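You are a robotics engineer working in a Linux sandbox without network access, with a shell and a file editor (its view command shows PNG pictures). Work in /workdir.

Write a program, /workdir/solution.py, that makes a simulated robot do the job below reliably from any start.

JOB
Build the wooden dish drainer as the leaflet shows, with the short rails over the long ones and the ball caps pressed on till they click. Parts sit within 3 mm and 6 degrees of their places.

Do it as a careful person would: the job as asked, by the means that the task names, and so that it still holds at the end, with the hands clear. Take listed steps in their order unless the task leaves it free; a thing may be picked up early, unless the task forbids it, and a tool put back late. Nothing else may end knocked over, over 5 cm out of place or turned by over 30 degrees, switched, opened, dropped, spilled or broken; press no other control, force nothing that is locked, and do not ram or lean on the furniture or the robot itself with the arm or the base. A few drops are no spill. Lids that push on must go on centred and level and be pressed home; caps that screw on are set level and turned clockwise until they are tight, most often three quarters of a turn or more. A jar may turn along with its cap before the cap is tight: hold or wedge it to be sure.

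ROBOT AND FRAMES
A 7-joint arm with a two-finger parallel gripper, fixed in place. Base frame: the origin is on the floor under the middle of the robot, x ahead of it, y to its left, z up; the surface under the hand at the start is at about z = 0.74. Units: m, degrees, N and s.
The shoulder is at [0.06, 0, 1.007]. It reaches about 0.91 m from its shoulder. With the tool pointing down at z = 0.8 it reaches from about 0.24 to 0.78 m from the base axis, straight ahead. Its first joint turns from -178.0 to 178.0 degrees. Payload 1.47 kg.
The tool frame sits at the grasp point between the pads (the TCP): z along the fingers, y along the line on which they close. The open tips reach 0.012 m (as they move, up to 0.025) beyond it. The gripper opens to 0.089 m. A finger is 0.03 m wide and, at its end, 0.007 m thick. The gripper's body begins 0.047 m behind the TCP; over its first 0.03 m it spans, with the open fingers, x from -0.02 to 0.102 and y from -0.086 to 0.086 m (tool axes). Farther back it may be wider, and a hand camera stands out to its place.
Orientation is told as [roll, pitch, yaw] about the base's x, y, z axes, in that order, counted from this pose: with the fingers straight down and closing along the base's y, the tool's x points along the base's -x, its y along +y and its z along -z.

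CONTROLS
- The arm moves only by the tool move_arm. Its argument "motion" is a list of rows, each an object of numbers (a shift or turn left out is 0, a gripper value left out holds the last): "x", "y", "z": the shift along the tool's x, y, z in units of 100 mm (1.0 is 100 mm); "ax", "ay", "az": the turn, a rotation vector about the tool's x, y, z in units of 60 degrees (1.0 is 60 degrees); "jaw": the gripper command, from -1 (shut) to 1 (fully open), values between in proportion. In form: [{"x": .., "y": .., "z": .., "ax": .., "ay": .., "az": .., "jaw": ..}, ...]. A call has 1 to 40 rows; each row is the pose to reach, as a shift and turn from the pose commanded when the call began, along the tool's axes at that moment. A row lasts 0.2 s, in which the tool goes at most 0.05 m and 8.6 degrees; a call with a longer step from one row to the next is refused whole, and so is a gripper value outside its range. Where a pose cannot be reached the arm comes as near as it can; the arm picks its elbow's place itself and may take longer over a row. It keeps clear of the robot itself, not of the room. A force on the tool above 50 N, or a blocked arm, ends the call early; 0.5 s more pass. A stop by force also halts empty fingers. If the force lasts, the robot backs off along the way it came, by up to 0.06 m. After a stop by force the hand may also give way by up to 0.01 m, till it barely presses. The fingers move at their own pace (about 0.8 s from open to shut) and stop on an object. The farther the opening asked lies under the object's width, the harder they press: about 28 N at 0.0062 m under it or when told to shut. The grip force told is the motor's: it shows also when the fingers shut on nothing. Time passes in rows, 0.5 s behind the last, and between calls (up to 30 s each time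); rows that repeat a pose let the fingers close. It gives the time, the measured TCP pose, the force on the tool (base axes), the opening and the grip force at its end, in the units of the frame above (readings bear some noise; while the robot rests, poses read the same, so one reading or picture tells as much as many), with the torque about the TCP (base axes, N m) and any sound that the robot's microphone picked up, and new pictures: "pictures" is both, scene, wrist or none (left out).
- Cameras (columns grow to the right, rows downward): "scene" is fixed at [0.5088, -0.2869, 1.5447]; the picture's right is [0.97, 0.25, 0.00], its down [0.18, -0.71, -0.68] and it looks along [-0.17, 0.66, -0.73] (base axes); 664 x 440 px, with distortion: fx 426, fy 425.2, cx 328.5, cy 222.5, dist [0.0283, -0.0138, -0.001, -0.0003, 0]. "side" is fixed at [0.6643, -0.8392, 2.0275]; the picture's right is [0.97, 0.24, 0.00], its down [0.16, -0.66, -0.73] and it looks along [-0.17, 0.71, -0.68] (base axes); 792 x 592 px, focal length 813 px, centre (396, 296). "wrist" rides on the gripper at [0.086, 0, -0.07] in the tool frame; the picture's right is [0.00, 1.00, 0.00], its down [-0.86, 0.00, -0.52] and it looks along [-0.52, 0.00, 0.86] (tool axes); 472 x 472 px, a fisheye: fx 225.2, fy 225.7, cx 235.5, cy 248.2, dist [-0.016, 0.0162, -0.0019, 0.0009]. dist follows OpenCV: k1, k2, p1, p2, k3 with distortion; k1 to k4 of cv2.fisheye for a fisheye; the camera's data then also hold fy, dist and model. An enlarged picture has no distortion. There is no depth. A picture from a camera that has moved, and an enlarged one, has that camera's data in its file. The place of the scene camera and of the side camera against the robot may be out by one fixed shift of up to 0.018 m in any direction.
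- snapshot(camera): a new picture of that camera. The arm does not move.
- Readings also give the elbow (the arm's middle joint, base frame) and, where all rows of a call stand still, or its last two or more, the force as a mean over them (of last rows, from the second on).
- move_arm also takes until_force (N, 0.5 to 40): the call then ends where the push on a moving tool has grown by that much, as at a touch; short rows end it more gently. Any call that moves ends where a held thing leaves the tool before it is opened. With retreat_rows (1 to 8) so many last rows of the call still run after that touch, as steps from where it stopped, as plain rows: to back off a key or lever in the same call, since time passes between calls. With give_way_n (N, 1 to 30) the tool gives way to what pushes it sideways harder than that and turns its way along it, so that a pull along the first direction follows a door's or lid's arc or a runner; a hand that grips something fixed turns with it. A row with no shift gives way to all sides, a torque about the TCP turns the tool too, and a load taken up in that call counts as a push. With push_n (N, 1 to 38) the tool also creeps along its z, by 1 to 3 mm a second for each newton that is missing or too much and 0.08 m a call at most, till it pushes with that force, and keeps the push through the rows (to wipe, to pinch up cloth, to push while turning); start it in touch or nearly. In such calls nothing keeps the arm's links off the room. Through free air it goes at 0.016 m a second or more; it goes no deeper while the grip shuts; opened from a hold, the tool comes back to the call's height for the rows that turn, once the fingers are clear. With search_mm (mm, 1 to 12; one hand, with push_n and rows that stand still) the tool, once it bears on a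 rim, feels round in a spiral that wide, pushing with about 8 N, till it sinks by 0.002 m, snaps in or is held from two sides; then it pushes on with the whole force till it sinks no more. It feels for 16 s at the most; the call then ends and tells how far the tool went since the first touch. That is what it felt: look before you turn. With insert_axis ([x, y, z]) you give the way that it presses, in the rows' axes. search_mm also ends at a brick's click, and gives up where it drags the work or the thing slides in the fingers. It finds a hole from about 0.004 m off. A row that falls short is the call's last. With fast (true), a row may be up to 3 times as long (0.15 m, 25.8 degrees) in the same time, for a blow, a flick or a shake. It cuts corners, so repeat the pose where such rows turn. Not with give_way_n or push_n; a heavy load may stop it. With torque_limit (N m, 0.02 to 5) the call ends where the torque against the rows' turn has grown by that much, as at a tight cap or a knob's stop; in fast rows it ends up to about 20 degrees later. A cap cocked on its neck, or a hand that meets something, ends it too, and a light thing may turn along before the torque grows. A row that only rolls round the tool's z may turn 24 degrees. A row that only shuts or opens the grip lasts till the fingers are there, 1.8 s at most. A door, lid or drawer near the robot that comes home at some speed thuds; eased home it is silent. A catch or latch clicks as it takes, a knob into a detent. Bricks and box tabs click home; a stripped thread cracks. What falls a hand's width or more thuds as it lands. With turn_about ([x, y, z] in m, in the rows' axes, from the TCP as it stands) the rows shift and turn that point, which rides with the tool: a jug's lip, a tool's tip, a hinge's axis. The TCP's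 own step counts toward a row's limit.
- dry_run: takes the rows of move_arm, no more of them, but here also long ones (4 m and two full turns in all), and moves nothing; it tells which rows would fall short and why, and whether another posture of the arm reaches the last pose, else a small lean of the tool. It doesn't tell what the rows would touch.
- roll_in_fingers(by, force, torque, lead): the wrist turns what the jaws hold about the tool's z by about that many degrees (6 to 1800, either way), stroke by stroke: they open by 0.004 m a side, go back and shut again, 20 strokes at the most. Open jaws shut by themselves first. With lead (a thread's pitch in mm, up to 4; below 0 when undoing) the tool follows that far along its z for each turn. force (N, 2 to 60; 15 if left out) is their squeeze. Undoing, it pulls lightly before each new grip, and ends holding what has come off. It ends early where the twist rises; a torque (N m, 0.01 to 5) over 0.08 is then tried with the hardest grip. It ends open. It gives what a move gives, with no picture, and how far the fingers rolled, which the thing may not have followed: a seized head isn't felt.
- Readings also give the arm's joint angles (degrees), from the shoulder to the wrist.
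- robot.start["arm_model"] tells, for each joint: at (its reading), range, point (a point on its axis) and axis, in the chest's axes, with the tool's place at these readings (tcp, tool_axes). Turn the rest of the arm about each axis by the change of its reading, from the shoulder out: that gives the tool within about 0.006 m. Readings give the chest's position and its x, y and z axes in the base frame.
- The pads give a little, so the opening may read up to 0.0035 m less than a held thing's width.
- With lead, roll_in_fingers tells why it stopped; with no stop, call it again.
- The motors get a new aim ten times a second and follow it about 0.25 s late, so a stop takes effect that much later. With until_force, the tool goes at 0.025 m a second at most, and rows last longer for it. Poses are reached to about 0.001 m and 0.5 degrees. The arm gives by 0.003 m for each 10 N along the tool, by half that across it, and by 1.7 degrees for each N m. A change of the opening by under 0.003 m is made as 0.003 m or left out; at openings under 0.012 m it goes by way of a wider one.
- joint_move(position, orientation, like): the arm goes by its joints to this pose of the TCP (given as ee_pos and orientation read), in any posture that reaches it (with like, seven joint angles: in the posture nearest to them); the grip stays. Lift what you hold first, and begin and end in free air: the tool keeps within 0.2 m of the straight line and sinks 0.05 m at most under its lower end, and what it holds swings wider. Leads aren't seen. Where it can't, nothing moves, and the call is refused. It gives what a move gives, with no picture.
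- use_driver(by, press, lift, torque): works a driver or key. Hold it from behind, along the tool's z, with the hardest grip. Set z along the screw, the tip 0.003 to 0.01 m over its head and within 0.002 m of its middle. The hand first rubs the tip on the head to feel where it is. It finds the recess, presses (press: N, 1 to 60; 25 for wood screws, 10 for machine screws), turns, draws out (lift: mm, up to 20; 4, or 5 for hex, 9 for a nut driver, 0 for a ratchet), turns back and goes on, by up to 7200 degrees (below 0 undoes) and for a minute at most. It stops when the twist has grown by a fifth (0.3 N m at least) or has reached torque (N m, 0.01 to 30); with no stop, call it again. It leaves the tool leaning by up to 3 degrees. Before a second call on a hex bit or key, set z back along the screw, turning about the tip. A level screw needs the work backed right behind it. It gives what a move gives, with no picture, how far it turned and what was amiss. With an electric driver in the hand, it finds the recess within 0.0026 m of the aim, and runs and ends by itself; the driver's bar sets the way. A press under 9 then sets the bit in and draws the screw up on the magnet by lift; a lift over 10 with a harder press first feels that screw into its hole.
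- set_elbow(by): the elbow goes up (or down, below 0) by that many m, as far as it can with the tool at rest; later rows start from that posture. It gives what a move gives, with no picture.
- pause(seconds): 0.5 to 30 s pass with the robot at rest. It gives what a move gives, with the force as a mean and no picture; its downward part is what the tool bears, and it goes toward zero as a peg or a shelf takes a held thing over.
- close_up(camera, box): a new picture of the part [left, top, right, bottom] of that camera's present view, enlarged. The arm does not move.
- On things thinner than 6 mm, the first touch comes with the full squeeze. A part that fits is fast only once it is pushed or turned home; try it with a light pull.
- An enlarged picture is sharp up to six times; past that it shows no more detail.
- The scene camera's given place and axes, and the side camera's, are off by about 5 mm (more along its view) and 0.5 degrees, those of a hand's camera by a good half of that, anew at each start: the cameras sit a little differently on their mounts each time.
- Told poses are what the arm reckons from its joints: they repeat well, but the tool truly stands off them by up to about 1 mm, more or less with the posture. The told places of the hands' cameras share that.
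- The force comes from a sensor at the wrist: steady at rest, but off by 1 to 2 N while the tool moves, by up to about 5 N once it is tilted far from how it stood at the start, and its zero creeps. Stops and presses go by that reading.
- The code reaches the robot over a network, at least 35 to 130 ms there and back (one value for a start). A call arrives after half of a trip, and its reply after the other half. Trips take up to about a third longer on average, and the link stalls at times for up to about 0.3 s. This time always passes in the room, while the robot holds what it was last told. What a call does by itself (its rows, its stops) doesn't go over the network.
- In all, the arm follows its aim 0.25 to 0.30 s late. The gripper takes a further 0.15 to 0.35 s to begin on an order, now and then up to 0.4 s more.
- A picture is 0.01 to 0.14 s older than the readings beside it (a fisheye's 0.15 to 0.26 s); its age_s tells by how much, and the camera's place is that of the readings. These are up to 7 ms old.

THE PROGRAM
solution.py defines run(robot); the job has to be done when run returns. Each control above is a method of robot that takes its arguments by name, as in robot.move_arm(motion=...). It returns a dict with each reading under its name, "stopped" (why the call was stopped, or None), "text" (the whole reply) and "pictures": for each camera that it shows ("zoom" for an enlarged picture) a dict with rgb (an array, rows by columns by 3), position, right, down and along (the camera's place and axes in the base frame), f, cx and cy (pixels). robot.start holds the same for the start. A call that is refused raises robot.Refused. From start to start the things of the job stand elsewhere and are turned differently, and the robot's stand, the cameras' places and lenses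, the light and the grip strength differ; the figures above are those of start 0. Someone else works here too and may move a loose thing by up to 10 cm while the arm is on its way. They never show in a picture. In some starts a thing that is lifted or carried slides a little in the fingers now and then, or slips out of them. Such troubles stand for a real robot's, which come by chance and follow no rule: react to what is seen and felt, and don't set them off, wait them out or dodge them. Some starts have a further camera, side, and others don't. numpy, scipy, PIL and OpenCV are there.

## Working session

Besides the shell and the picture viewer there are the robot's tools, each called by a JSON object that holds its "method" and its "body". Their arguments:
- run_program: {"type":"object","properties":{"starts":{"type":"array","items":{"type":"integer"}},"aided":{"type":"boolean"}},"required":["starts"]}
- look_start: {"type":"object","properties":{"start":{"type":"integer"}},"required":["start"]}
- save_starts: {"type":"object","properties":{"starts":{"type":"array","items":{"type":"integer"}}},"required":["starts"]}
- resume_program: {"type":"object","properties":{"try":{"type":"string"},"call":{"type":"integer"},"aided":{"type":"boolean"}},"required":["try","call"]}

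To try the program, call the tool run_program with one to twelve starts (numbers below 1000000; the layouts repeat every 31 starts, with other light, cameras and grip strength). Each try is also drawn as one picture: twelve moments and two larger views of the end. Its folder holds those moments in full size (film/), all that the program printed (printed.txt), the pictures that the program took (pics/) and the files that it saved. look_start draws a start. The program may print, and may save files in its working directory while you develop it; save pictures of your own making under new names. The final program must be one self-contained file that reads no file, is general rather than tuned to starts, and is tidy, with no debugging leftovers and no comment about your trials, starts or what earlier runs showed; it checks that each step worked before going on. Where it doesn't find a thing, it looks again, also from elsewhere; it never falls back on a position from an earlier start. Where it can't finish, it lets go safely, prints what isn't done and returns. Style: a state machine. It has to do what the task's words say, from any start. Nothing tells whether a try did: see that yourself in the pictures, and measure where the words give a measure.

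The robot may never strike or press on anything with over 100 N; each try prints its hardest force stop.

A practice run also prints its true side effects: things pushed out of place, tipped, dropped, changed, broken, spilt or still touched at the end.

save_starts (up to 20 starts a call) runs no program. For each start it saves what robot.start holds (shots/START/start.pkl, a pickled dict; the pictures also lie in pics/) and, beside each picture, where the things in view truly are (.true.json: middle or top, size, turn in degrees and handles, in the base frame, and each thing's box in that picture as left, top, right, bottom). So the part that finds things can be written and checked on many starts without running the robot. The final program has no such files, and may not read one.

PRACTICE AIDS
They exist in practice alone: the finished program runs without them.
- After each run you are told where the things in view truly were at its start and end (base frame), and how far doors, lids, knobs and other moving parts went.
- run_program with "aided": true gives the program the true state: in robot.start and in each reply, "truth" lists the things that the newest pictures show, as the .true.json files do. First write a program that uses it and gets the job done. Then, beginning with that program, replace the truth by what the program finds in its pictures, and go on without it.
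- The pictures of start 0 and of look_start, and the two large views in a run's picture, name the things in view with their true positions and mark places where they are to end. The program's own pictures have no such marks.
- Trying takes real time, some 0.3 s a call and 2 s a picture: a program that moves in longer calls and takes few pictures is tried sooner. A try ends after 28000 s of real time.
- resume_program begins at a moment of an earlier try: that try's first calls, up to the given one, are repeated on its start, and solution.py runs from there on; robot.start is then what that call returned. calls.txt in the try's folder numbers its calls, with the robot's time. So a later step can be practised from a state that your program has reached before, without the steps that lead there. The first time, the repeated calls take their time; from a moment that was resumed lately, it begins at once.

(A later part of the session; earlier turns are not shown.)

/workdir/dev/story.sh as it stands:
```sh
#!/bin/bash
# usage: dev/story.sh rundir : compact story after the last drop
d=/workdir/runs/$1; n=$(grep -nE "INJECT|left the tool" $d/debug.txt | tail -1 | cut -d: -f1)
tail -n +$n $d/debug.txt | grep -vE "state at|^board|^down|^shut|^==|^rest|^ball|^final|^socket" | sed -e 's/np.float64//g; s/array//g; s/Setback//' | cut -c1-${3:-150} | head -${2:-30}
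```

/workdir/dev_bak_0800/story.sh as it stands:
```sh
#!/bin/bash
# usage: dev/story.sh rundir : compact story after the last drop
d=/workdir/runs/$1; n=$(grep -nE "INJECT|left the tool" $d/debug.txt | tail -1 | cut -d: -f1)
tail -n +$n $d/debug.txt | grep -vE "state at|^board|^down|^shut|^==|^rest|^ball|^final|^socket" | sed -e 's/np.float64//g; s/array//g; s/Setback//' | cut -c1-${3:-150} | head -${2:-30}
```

```bash
cd /workdir && dev/story.sh 040_start47 22 200; echo;  dev/story.sh 040_start49 14 200; echo; dev/story.sh 040_start51 14 200; echo; dev/story.sh 040_start46 8 200
```

```text
SETBACK ('stopped in row 3: the held thing left the tool; the commanded pose is now the measured one') 
hunt [0.6045 0.1056 0.772 ] [((0.51), 'Rod', ([0.646, 0.093, 0.749])), ((0.48), 'Rod', ([0.645, 0.092, 0.748])), ((0.39), 'Rod', ([0.643, 0.09 , 0.757]))]
measure Rod [(0.4, (0.52)), (0.39, (0.51)), (0.33, (0.3)), (0.32, (0.29))]
study post [0.6293 0.0487 0.75  ] [-0.5  -0.78 -0.18 -0.66  0.33  0.  ] 342 0.5198
   pic 22 tilt 90.1 TRUE-est [-0.2 -0.4  0.1] tilt 90 yaw -20.0
PUSH False [0.6452 0.0924 0.7499] [-7.78 44.32  0.  ] [ 2.3   0.58  0.77  2.76  2.52 97.65]
   pushed None [ 1.43 -1.57  1.26] [ 4.1 -2.2 -0.3]
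measure Rod [(0.38, (0.46)), (0.33, (0.29)), (0.3, (0.34)), (0.3, (0.28))]
study post [0.6122 0.0847 0.7501] [-0.14  0.03 -0.57  0.92 -0.99  0.  ] 272 0.465
   pic 23 tilt 90.3 TRUE-est [ 0.7 -1.1  0.1] tilt 90 yaw -34.0
SETBACK ('a post lies where the hand cannot get at it') 
measure Rod [(0.31, (0.53)), (0.31, (0.3)), (0.27, (0.29)), (0.25, (0.25))]
study post [0.6124 0.0847 0.7499] [-1.04 -0.33 -0.93  0.97  1.55  0.  ] 309 0.5346
   pic 24 tilt 90.2 TRUE-est [ 0.5 -1.2  0.3] tilt 90 yaw -34.0
SETBACK ('a post lies where the hand cannot get at it') 
measure Rod [(0.34, (0.49)), (0.33, (0.28)), (0.27, (0.32)), (0.27, (0.24))]
study post [0.6123 0.0844 0.7498] [-0.17 -0.07 -0.8   0.13 -4.68  0.  ] 295 0.4884
   pic 25 tilt 90.3 TRUE-est [ 0.5 -0.9  0.4] tilt 90 yaw -34.0
SETBACK ('a post lies where the hand cannot get at it') 
measure Rod [(0.34, (0.42)), (0.29, (0.26)), (0.29, (0.4)), (0.26, (0.25))]
study post [0.6119 0.0847 0.7506] [-1.11  0.3  -0.03 -2.08 -3.25  0.  ] 255 0.4173
   pic 26 tilt 90.5 TRUE-est [ 0.4 -0.8 -0.1] tilt 90 yaw -34.0

INJECT post 7 3 14 call 305
SETBACK ('injected drop') 
hunt [0.6651 0.3387 0.772 ] [((0.55), 'Rod', ([0.826, 0.388, 0.751])), ((0.49), 'Rod', ([0.825, 0.387, 0.75 ])), ((0.46), 'Rod', ([0.821, 0.386, 0.753])), ((0.45), 'Rod', ([0.821, 0.386, 0.753]))]
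measure Rod [(0.53, (0.56)), (0.47, (0.55)), (0.47, (0.54)), (0.46, (0.43))]
study post [0.8344 0.3413 0.7505] [ 0.41  0.69 -0.48  1.2  -1.1   0.  ] 359 0.5592
   pic 27 tilt 90.3 TRUE-est [-0.3 -0.2 -0.3] tilt 90 yaw 9.0
SETBACK ('a post lies where the hand cannot get at it') 
measure Rod [(0.51, (0.46)), (0.48, (0.49)), (0.41, (0.48)), (0.39, (0.43))]
study post [0.8346 0.3414 0.7497] [ 0.67  1.04  0.16  0.14 -2.29  0.  ] 300 0.4587
   pic 28 tilt 90.3 TRUE-est [-0.6 -0.3  0.5] tilt 90 yaw 9.0
SETBACK ('a post lies where the hand cannot get at it') 
measure Rod [(0.46, (0.55)), (0.43, (0.46)), (0.43, (0.53)), (0.42, (0.54))]
study post [0.8343 0.3414 0.7501] [1.46 0.87 0.18 0.54 2.98 0.  ] 328 0.5467
   pic 29 tilt 90.6 TRUE-est [-0.2 -0.4  0.3] tilt 90 yaw 9.0

INJECT ball cap 14 20 25 call 657
SETBACK ('injected drop') 
hunt [0.3926 0.6005 0.772 ] [((-0.1), 'Cap', ([0.473, 0.543, 0.777]))]
measure Cap [(0.6, (0.55)), (0.6, (0.46)), (0.6, (0.57)), (0.6, (0.51))]
study ball cap [0.4699 0.5487 0.765 ] [ 0.38 -0.26 -0.47  9.39 -0.27  0.  ] 140 0.5691
   pic 60 tilt 26.8 
SETBACK ('a ball cap lies where the hand cannot get at it') 
measure Cap [(0.69, (0.5)), (0.65, (0.52)), (0.63, (0.49)), (0.63, (0.33))]
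study ball cap [0.4717 0.5538 0.7796] [-0.27 -0.09  0.04  0.39 -0.24  0.  ] 169 0.5
   pic 61 tilt 106.0 
SETBACK ('a ball cap lies where the hand cannot get at it') 
measure Cap [(0.6, (0.43)), (0.59, (0.39)), (0.59, (0.45)), (0.58, (0.38))]
study ball cap [0.4704 0.5473 0.767 ] [0.06 0.01 0.12 2.5  2.56 0.  ] 133 0.4346
   pic 62 tilt 26.0 

INJECT ball cap 14 8 28 call 722
SETBACK ('injected drop') 
hunt [0.2955 0.4371 0.772 ] []
SETBACK ('a ball cap cannot be found') 
hunt [0.2955 0.4371 0.772 ] []
SETBACK ('a ball cap cannot be found') 
hunt [0.3073 0.2675 0.772 ] []
SETBACK ('a ball cap cannot be found') 
```

```bash
cd /workdir && ls dev && wc -l dev/s[0-9]*.py
```

```text
base.py
build.sh
cases.py
dbg.py
e1.py
e10.py
e11.py
e12.py
e13.py
e2.py
e3.py
e4.py
e5.py
e6.py
e7.py
e8.py
e9.py
ed.py
final.py
final.sh
first_states.pkl
fits.py
lint.py
load.py
meas1.py
meas2.py
off.py
par.sh
r_state.py
resume.py
s0_head.py
s1_geom.py
s2_view.py
s3_edges.py
s4_arm.py
s5_things.py
s6_pilot.py
s7_eyes.py
s8_job.py
show.sh
slides.py
st.py
story.sh
sum.sh
t1.py
t10.py
t11.py
t12.py
t13.py
t14.py
t15.py
t16.py
t17.py
t2.py
t20.py
t21.py
t3.py
t4.py
t5.py
t6.py
t7.py
t8.py
t9.py
x_ball.py
x_search.py
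    11 dev/s0_head.py
    82 dev/s1_geom.py
    89 dev/s2_view.py
   237 dev/s3_edges.py
   193 dev/s4_arm.py
   508 dev/s5_things.py
   316 dev/s6_pilot.py
   370 dev/s7_eyes.py
   441 dev/s8_job.py
  2247 total
```

```bash
cd /workdir && cat dev/s6_pilot.py
```

```text
# ---------------------------------------------------------------- planning moves

class Setback(Exception):
    """A step could not be carried out as planned."""


# The tool pose for taking a part, its width there, the opening to come with, and where to set it down, if anywhere.
Plan = namedtuple("Plan", "cost hold width opening rest", defaults=(np.inf, None, None, None, None))

# A way for a part to slide, and where to push it: at `contact`, or up to `play` beside that.
Push = namedtuple("Push", "cost way length contact play")

# A move of the shut fingers, with the shift that it should give to a part.
Stroke = namedtuple("Stroke", "start end shift is_rolling")


class Pilot:
    """Chooses tool poses that keep clear of things, and takes the arm from one to the next."""

    HEADROOM = 0.02
    LEANS = np.arange(-30, 91, 5)
    GRADE_COST = (np.inf, 50.0, 8.0, 2.5, 0.6, 0.0)

    def __init__(self, arm, world):
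        self.arm, self.world = arm, world
        self.load = self.grip = self.width = None
        self.used_spots = []
        self.rng = np.random.default_rng(0)

    def holds(self):
        return abs(self.arm.gap - self.width) < 0.004

    def check_load(self):
        if not self.holds():
            raise Setback(f"a {self.load.kind.name} slipped out of the fingers")

    def let_go(self):
        self.load.pose = self.arm.pose @ self.grip
        self.arm.grip(self.load.kind.opening)
        self.load = None

    def cloud(self, *gaps):
        """Points on the hand at some openings, in the tool frame."""
        return skin([box for gap in gaps for box in hand_boxes(gap)])

    def carried_boxes(self):
        """The hand and its load, in the tool frame."""
        load = [box.moved(self.grip) for box in self.load.kind.boxes] if self.load else []
        return hand_boxes(self.arm.gap) + load

    def lifted(self, pose, cloud, relief):
        """The pose raised until it is in free air."""
        return pose.shifted(max(0.0, self.HEADROOM - relief.headroom(pose(cloud))) * Z)

    def cost(self, pose, cloud, relief, rise):
        """How awkward a pose is, with a straight lift by `rise`; infinite if it is not to be used."""
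        if pose.R[2, 2] > -0.1 or abs(pose.R[2, 1]) > 0.45 or relief.headroom(pose(cloud), 0) < 0:
            return np.inf
        low = self.arm.posture(pose)
        if not low.possible:
            return np.inf
        high = self.arm.posture(pose.shifted(rise * Z))
        if not high.possible or relief.headroom(low.spine()) < 0.09:
            return np.inf
        strain = max(0.0, max(low.span, high.span) - 0.615) * 100 + max(0.0, 30 - min(low.bend, high.bend)) / 10
        strain += abs(low.roll) / 120 + low.swivel / 60 + (0 if low.easy and high.easy else 25)
        return strain + self.GRADE_COST[relief.grade(pose(cloud))]

    def best_hold(self, kind, pose, grasp, cloud, relief, rise):
        """The cheapest (cost, tool pose) for a grasp on a part at a pose, over the part's symmetries."""
        tools = [pose @ spin @ grasp.tool for spin in kind.spins]
        return min(((self.cost(tool, cloud, relief, rise), tool) for tool in tools), key=lambda option: option[0])

    def plan(self, part, goal):
        """How to take a part: straight to `goal` if that goes well, or else to a place from where it does.

        The more often it has been set down already, the more awkward the straight way may be.
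        """
        best = self.plan_seating(part, goal)
        best = best._replace(cost=best.cost - 4 * len(self.used_spots) ** 2)
        for slack, worth_trying in ((part.kind.opening - part.kind.width, 25), (0.005, 100)):
            if best.cost > worth_trying:
                best = min(best, self.plan_shift(part, slack), key=lambda plan: plan.cost)
        return best

    def plan_seating(self, part, goal):
        """The plan for taking a part so that it can also be put at `goal`. What no grasp can spare is not counted."""
        kind, best = part.kind, Plan()
        cloud, relief = self.cloud(kind.width, kind.opening), self.world.relief(part)
        placings = [grasp.cost + self.best_hold(kind, goal, grasp, cloud, relief, 0.055)[0] for grasp in kind.grasps]
        for placing, grasp in sorted(zip(placings, kind.grasps), key=lambda option: option[0]):
            if np.isfinite(placing):
                cost = placing - min(placings) + (30 + part.tilt if kind is CAP and part.tilt > 1 else 0)
                if cost < best.cost:
                    taking, tool = self.best_hold(kind, part.pose, grasp, cloud, relief, 0.07)
                    best = min(best, Plan(cost + taking, tool, kind.width, kind.opening), key=lambda plan: plan.cost)
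        return best

    def plan_shift(self, part, slack):
        """The plan for setting a part down elsewhere, as upright as can be, with the fingers `slack` wider than it."""
        kind, best, options = part.kind, Plan(), []
        relief, narrow = self.world.relief(part), slack < 0.01
        clouds = {width: self.cloud(width, width + slack) for width in {grasp.width for grasp in kind.shifts}}
        for pose, grasps in [(part.pose, kind.shifts), (CAP.pose_at(part.middle, Z), CAP.scoops)][:1 + (kind is CAP)]:
            for grasp in grasps:
                cost, tool = self.best_hold(kind, pose, grasp, clouds[grasp.width], relief, 0.06)
                if np.isfinite(cost):
                    grip = grasp.tool.inverse() if pose is part.pose else tool.inverse() @ part.pose
                    tilts = angle_between(tool_axes(0, self.LEANS) @ grip.R[:, 2], Z)
                    options += [(cost + grasp.cost + 10 * narrow + kind.unrest(tilt) + abs(lean) / 30,
                                 tool, grasp.width, grip, lean) for lean, tilt in zip(self.LEANS, tilts)]
        cloud = self.cloud(kind.width, kind.opening)
        for cost, tool, width, grip, lean in sorted(options, key=lambda option: option[0])[:150]:
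            if cost < best.cost - 1:
                extra, rest = self._resting_place(part, grip, lean, cloud, relief)
                best = min(best, Plan(cost + extra, tool, width, width + slack, rest), key=lambda plan: plan.cost)
        return best

    def plan_push(self, part):
        """A level stroke of the shut fingers that frees a part, or None."""
        cloud, relief = skin(hand_boxes(0.0), 0.007), self.world.relief()
        for push in sorted(self._pushes(part), key=lambda push: push.cost):
            for stroke in self._strokes(part, push):
                start, end = stroke.start, stroke.end
                if (relief.headroom(start(cloud), 1) > 0.001
                        and all(self.arm.posture(pose).easy for pose in (start, end, start.shifted(0.06 * Z)))
                        and all(self.world.clearance(start(cloud) + t * (end.p - start.p), part).min() > 0.0015
                                for t in np.linspace(1, 0, 3 + int(start.gap_to(end)[0] / 0.006)))):
                    return stroke
        return None

    def _strokes(self, part, push):
        """Random strokes for a push: those that roll a ball under the finger tips, then those against a part's side."""
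        rng, shift = self.rng, push.length * push.way
        for _ in range(80 * (part.kind is CAP)):
            axes = turn(level(rng.uniform(0, 360)), rng.uniform(0, 6)) @ tool_axes(rng.uniform(0, 360))
            if np.all(np.abs(shift @ axes)[:2] < [0.026, 0.0125]):
                start = Pose(part.middle + (CAP.width / 2 + 0.004) * Z - shift / 2 - tip_reach(0.0) * axes[:, 2], axes)
                yield Stroke(start, start.shifted(2 * shift - 0.004 * Z), shift, True)
        for steepest in np.repeat((5, 15, 25, 35, 50), (100, 100, 150, 300, 300)):
            contact = push.contact + rng.uniform(-1, 1) * min(1, steepest / 35) * push.play
            touch = self._fingers_at(contact + rng.uniform(-0.009, 0.003) * Z, push.way, steepest)
            overhang = max(0.0, -touch.R[:, 2] @ push.way)
            if overhang < steepest / 50:
                start = touch.shifted(-rng.uniform(0.006, 0.011 + 0.04 * overhang) * push.way)
                yield Stroke(start, touch.shifted(shift), shift, False)

    def _pushes(self, part):
        """The pushes along which a part is free to slide."""
        kind, world, axis = part.kind, self.world, part.pose.R @ part.kind.axis
        cloud, relief, floor = self.cloud(kind.width + 0.005), world.relief(part), world.floor()
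        stations = part.middle + np.outer(kind.spine[0], axis)
        least = np.minimum(world.clearance(stations, part), kind.spine[1]) - 0.002
        pose, grasps = (CAP.pose_at(part.middle, Z), CAP.scoops) if kind is CAP else (part.pose, kind.shifts)
        holds = [pose @ spin @ grasp.tool for grasp in grasps for spin in kind.spins if grasp.width == kind.width]
        holds = [tool for tool in holds if tool.R[2, 2] < -0.7 and abs(tool.R[2, 1]) < 0.45]
        holds = [holds[i] for i in self.rng.permutation(len(holds))[:600]]
        hands = np.reshape([tool(cloud) for tool in holds], (-1, len(cloud), 3))
        farthest = max(0.05, world.outlying(part.middle))
        for way in level(bearing(axis) + np.arange(0, 360, 15)):
            if kind is CAP or abs(way @ axis) < 0.3:
                touch = part.middle - kind.width / 2 * way, (kind.length / 2 - 0.003) * axis * (kind is not CAP)
            elif abs(way @ axis) > 0.85:
                touch = part.middle - np.sign(way @ axis) * kind.length / 2 * axis, 0.0
            else:
                continue
            for length in (0.012, 0.02, 0.03, 0.045, 0.07, 0.11, 0.17)[:5 if kind is CAP else 7]:
                path, goal = stations + np.linspace(0, length, 20)[:, None, None] * way, part.middle + length * way
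                if np.any(world.clearance(path, part) < least) or world.outlying(goal) > farthest:
                    break
                free = np.flatnonzero(np.all(hands[..., 2] > relief.ground(hands + length * way) + 0.001, 1))
                costs = [self.cost(holds[i].shifted(length * way), cloud, relief, 0.06) for i in free[:20]]
                cost = min(costs + [200 - 600 * length]) + 60 / (1 + len(free)) + 60 * length + self.rng.uniform(0, 3)
                if floor.ground(goal) < floor.ground(part.middle) - 0.005:
                    cost += 60 if way @ unit(goal - self.arm.shoulder) < -0.3 else 10
                yield Push(cost, way, length, *touch)

    def _fingers_at(self, point, way, steepest):
        """A random pose of the shut hand whose leading tip edge lies across a point.

        It leans outward as far as the arm's reach demands, and by up to `steepest` to any side.
        """
        quarter, out = self.rng.integers(4), (point - self.arm.shoulder) * [1, 1, 0]
        lean = (np.clip(300 * (np.linalg.norm(out) - 0.69), 0, 60) * level(bearing(out) - 90)
                + self.rng.uniform(0, steepest) * level(self.rng.uniform(0, 360)))
        axes = turn(unit(lean), np.linalg.norm(lean)) @ tool_axes(bearing(way) + 90 * quarter)
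        ahead = (X, Y, -X, -Y)[quarter]
        edge = (ahead + self.rng.uniform(-0.8, 0.8) * np.cross(Z, ahead)) * [0.015, 0.007, 0] + tip_reach(0.0) * Z
        return Pose(point - axes @ edge, axes)

    def plan_rest(self):
        """The tool pose that sets the load down safely, as it sits in the hand now; or None."""
        kind = self.load.kind
        cloud, relief = self.cloud(kind.width, kind.opening), self.world.relief(self.load)
        tilts = {lean: angle_between(tool_axes(0, lean) @ self.grip.R[:, 2], Z) for lean in range(-30, 91)}
        for lean in sorted(tilts, key=lambda lean: (kind.unrest(tilts[lean]), abs(lean))):
            rest = self._resting_place(self.load, self.grip, lean, cloud, relief)[1]
            if rest:
                return rest
        return None

    def _resting_place(self, part, grip, lean, cloud, relief):
        """The cheapest (cost, tool pose) that sets a held part down with the tool at a lean; new spots come first."""
        kind, best = part.kind, (np.inf, None)
        axes = tool_axes(0, lean) @ turn(X, kind.rest_cant)
        held = Pose(R=axes) @ grip
        spots = [(0.0, spot) for spot in self.world.cups()] if kind is CAP else []
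        if kind is not CAP or angle_between(held.R[:, 2], Z) < 16:
            spots += [(4.0, spot) for base in self.world.bases for spot in base.pose(base.spots)]
        stance = Pose(kind.sag(held.R @ kind.axis).max() * Z - held(kind.middle), axes)
        drop = np.clip(0.0015 - stance(cloud)[:, 2].min(), 0, 0.005 * (kind is CAP))
        body = grip(skin(kind.boxes)) if kind is not CAP else grip(kind.middle[None])
        for cost, spot in spots:
            uses = sum(np.linalg.norm((used - spot)[:2]) < 0.02 for used in self.used_spots)
            cost += 4 * np.linalg.norm(spot - part.middle) + 300 * drop + 2 * uses ** 2
            if cost < best[0] and relief.ground(spot, 3) < spot[2] + 0.001:
                for heading in range(0, 360, 20):
                    tool = Pose(spot + drop * Z, turn(Z, heading)) @ stance
                    if relief.headroom(tool(body), 2) > -0.003:
                        best = min(best, (cost + self.cost(tool, cloud, relief, 0.06), tool), key=lambda o: o[0])
        return best

    def placing_pose(self, goal):
        """The tool pose that puts the load, as it sits in the hand now, at `goal`; or None."""
        kind = self.load.kind
        cloud, relief = self.cloud(kind.width, kind.opening), self.world.relief(self.load)
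        tools = [goal @ spin @ self.grip.inverse() for spin in kind.spins]
        costs = [self.cost(tool, cloud, relief, 0.055) for tool in tools]
        return tools[np.argmin(costs)] if np.isfinite(min(costs)) else None

    def pressing_pose(self, cap):
        """The most upright tool pose that sets the shut finger tips on a cap."""
        cloud, relief = self.cloud(0.0), self.world.relief(cap)
        options = [self.best_hold(CAP, cap.pose, grasp, cloud, relief, 0.04) for grasp in CAP.presses]
        return min(options, key=lambda option: option[0] + angle_between(option[1].R[:, 2], -Z) / 5)[1]

    def aligned(self, goal):
        """The tool pose, nearest the present one, that puts the load at `goal`."""
        spin = (goal.inverse() @ self.arm.pose @ self.grip).yaw
        spin = spin if self.load.kind.is_round else 180 * round(spin / 180)
        return goal @ Pose(R=turn(Z, spin)) @ self.grip.inverse()

    def is_ready(self, goal):
        """Whether only a small turn of the tool is left to line the load up with `goal`."""
        return self.arm.pose.gap_to(self.aligned(goal))[1] < 4

    def route(self, goal, cloud, relief):
        """Rows that swing the tool round the base to `goal`, over whatever stands between; or None.

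        Right at its ends the way may graze the limit of the arm's reach.
        """
        start, end = self.arm.polar(self.arm.aim), self.arm.polar(goal)
        end[0] = start[0] + wrap(end[0] - start[0])
        t = np.linspace(0, 1, 31)[:, None]
        for pull in (0.0, 0.15, 0.4, 0.7, 1.0):
            path = start + t * (end - start)
            homing = pull * np.sin(np.pi * t).clip(0) ** 0.7
            path[:, 1:2] += homing * (0.46 - path[:, 1:2])
            path[:, 3:5] *= 1 - homing ** 2
            floor = np.array([self.lifted(self.arm.from_polar(point), cloud, relief).p[2] for point in path])
            floor = np.minimum(np.maximum.accumulate(floor), np.maximum.accumulate(floor[::-1])[::-1])
            path[:, 2] = np.maximum(floor, np.maximum(np.r_[floor[0], floor[:-1]], np.r_[floor[1:], floor[-1]]))
            path = np.vstack([start, path, end])
            poses = [self.arm.from_polar(point) for point in path]
            if all(self.arm.posture(pose).possible for pose in poses[3:-3]):
                return self._pace(path, poses)
        return None

    def _pace(self, path, poses):
        """Cuts a path into rows, starting and ending gently."""
        steps = np.array([a.gap_to(b) for a, b in zip(poses, poses[1:])]) / [0.03, 6.5]
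        marks = np.r_[0, np.cumsum(steps.max(1) + 1e-6)]
        count = int(marks[-1]) + 3
        speed = np.minimum(1, np.minimum(np.arange(1, count + 1), np.arange(count, 0, -1)) / 2.5)
        times = np.cumsum(speed) / speed.sum() * marks[-1]
        return [self.arm.from_polar(point) for point in np.array([np.interp(times, marks, c) for c in path.T]).T]

    def travel(self, goal, gap=None):
        """Goes to the free air at or over a pose and comes to rest there, opening the fingers to `gap`.

        First the drift of the elbow is undone: at rest if that will do, or else by the joints, high over the table.
        """
        arm = self.arm
        if arm.drift > 20:
            arm.raise_elbow()
        if arm.drift > 55 and not self.load:
            high = arm.overlook(bearing(arm.pose.p - arm.shoulder), 0.36)
            self._swing(high, None)
            with suppress(arm.robot.Refused):
                arm.jump(high)
        self._swing(goal, gap)

    def _swing(self, goal, gap):
        cloud = skin(self.carried_boxes() + (hand_boxes(gap) if gap else []))
        relief = self.world.relief(self.load)
        goal = self.lifted(goal, cloud, relief)
        rows = self.route(goal, cloud, relief)
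        if rows is None:
            raise Setback("no free way")
        if gap:
            self.arm.set_gap(gap)
        stopped = self.arm.run(rows + [goal] * 2)
        if stopped:
            raise Setback(stopped)
        self.arm.resync()

    def rise(self, least=0.0):
        """Straight up into free air."""
        start = self.arm.aim.shifted(least * Z)
        goal = self.lifted(start, skin(self.carried_boxes()), self.world.relief(self.load))
        stopped = self.arm.line(goal, 0.012, rest=2)
        if stopped:
            raise Setback(stopped)
        self.arm.resync()
```

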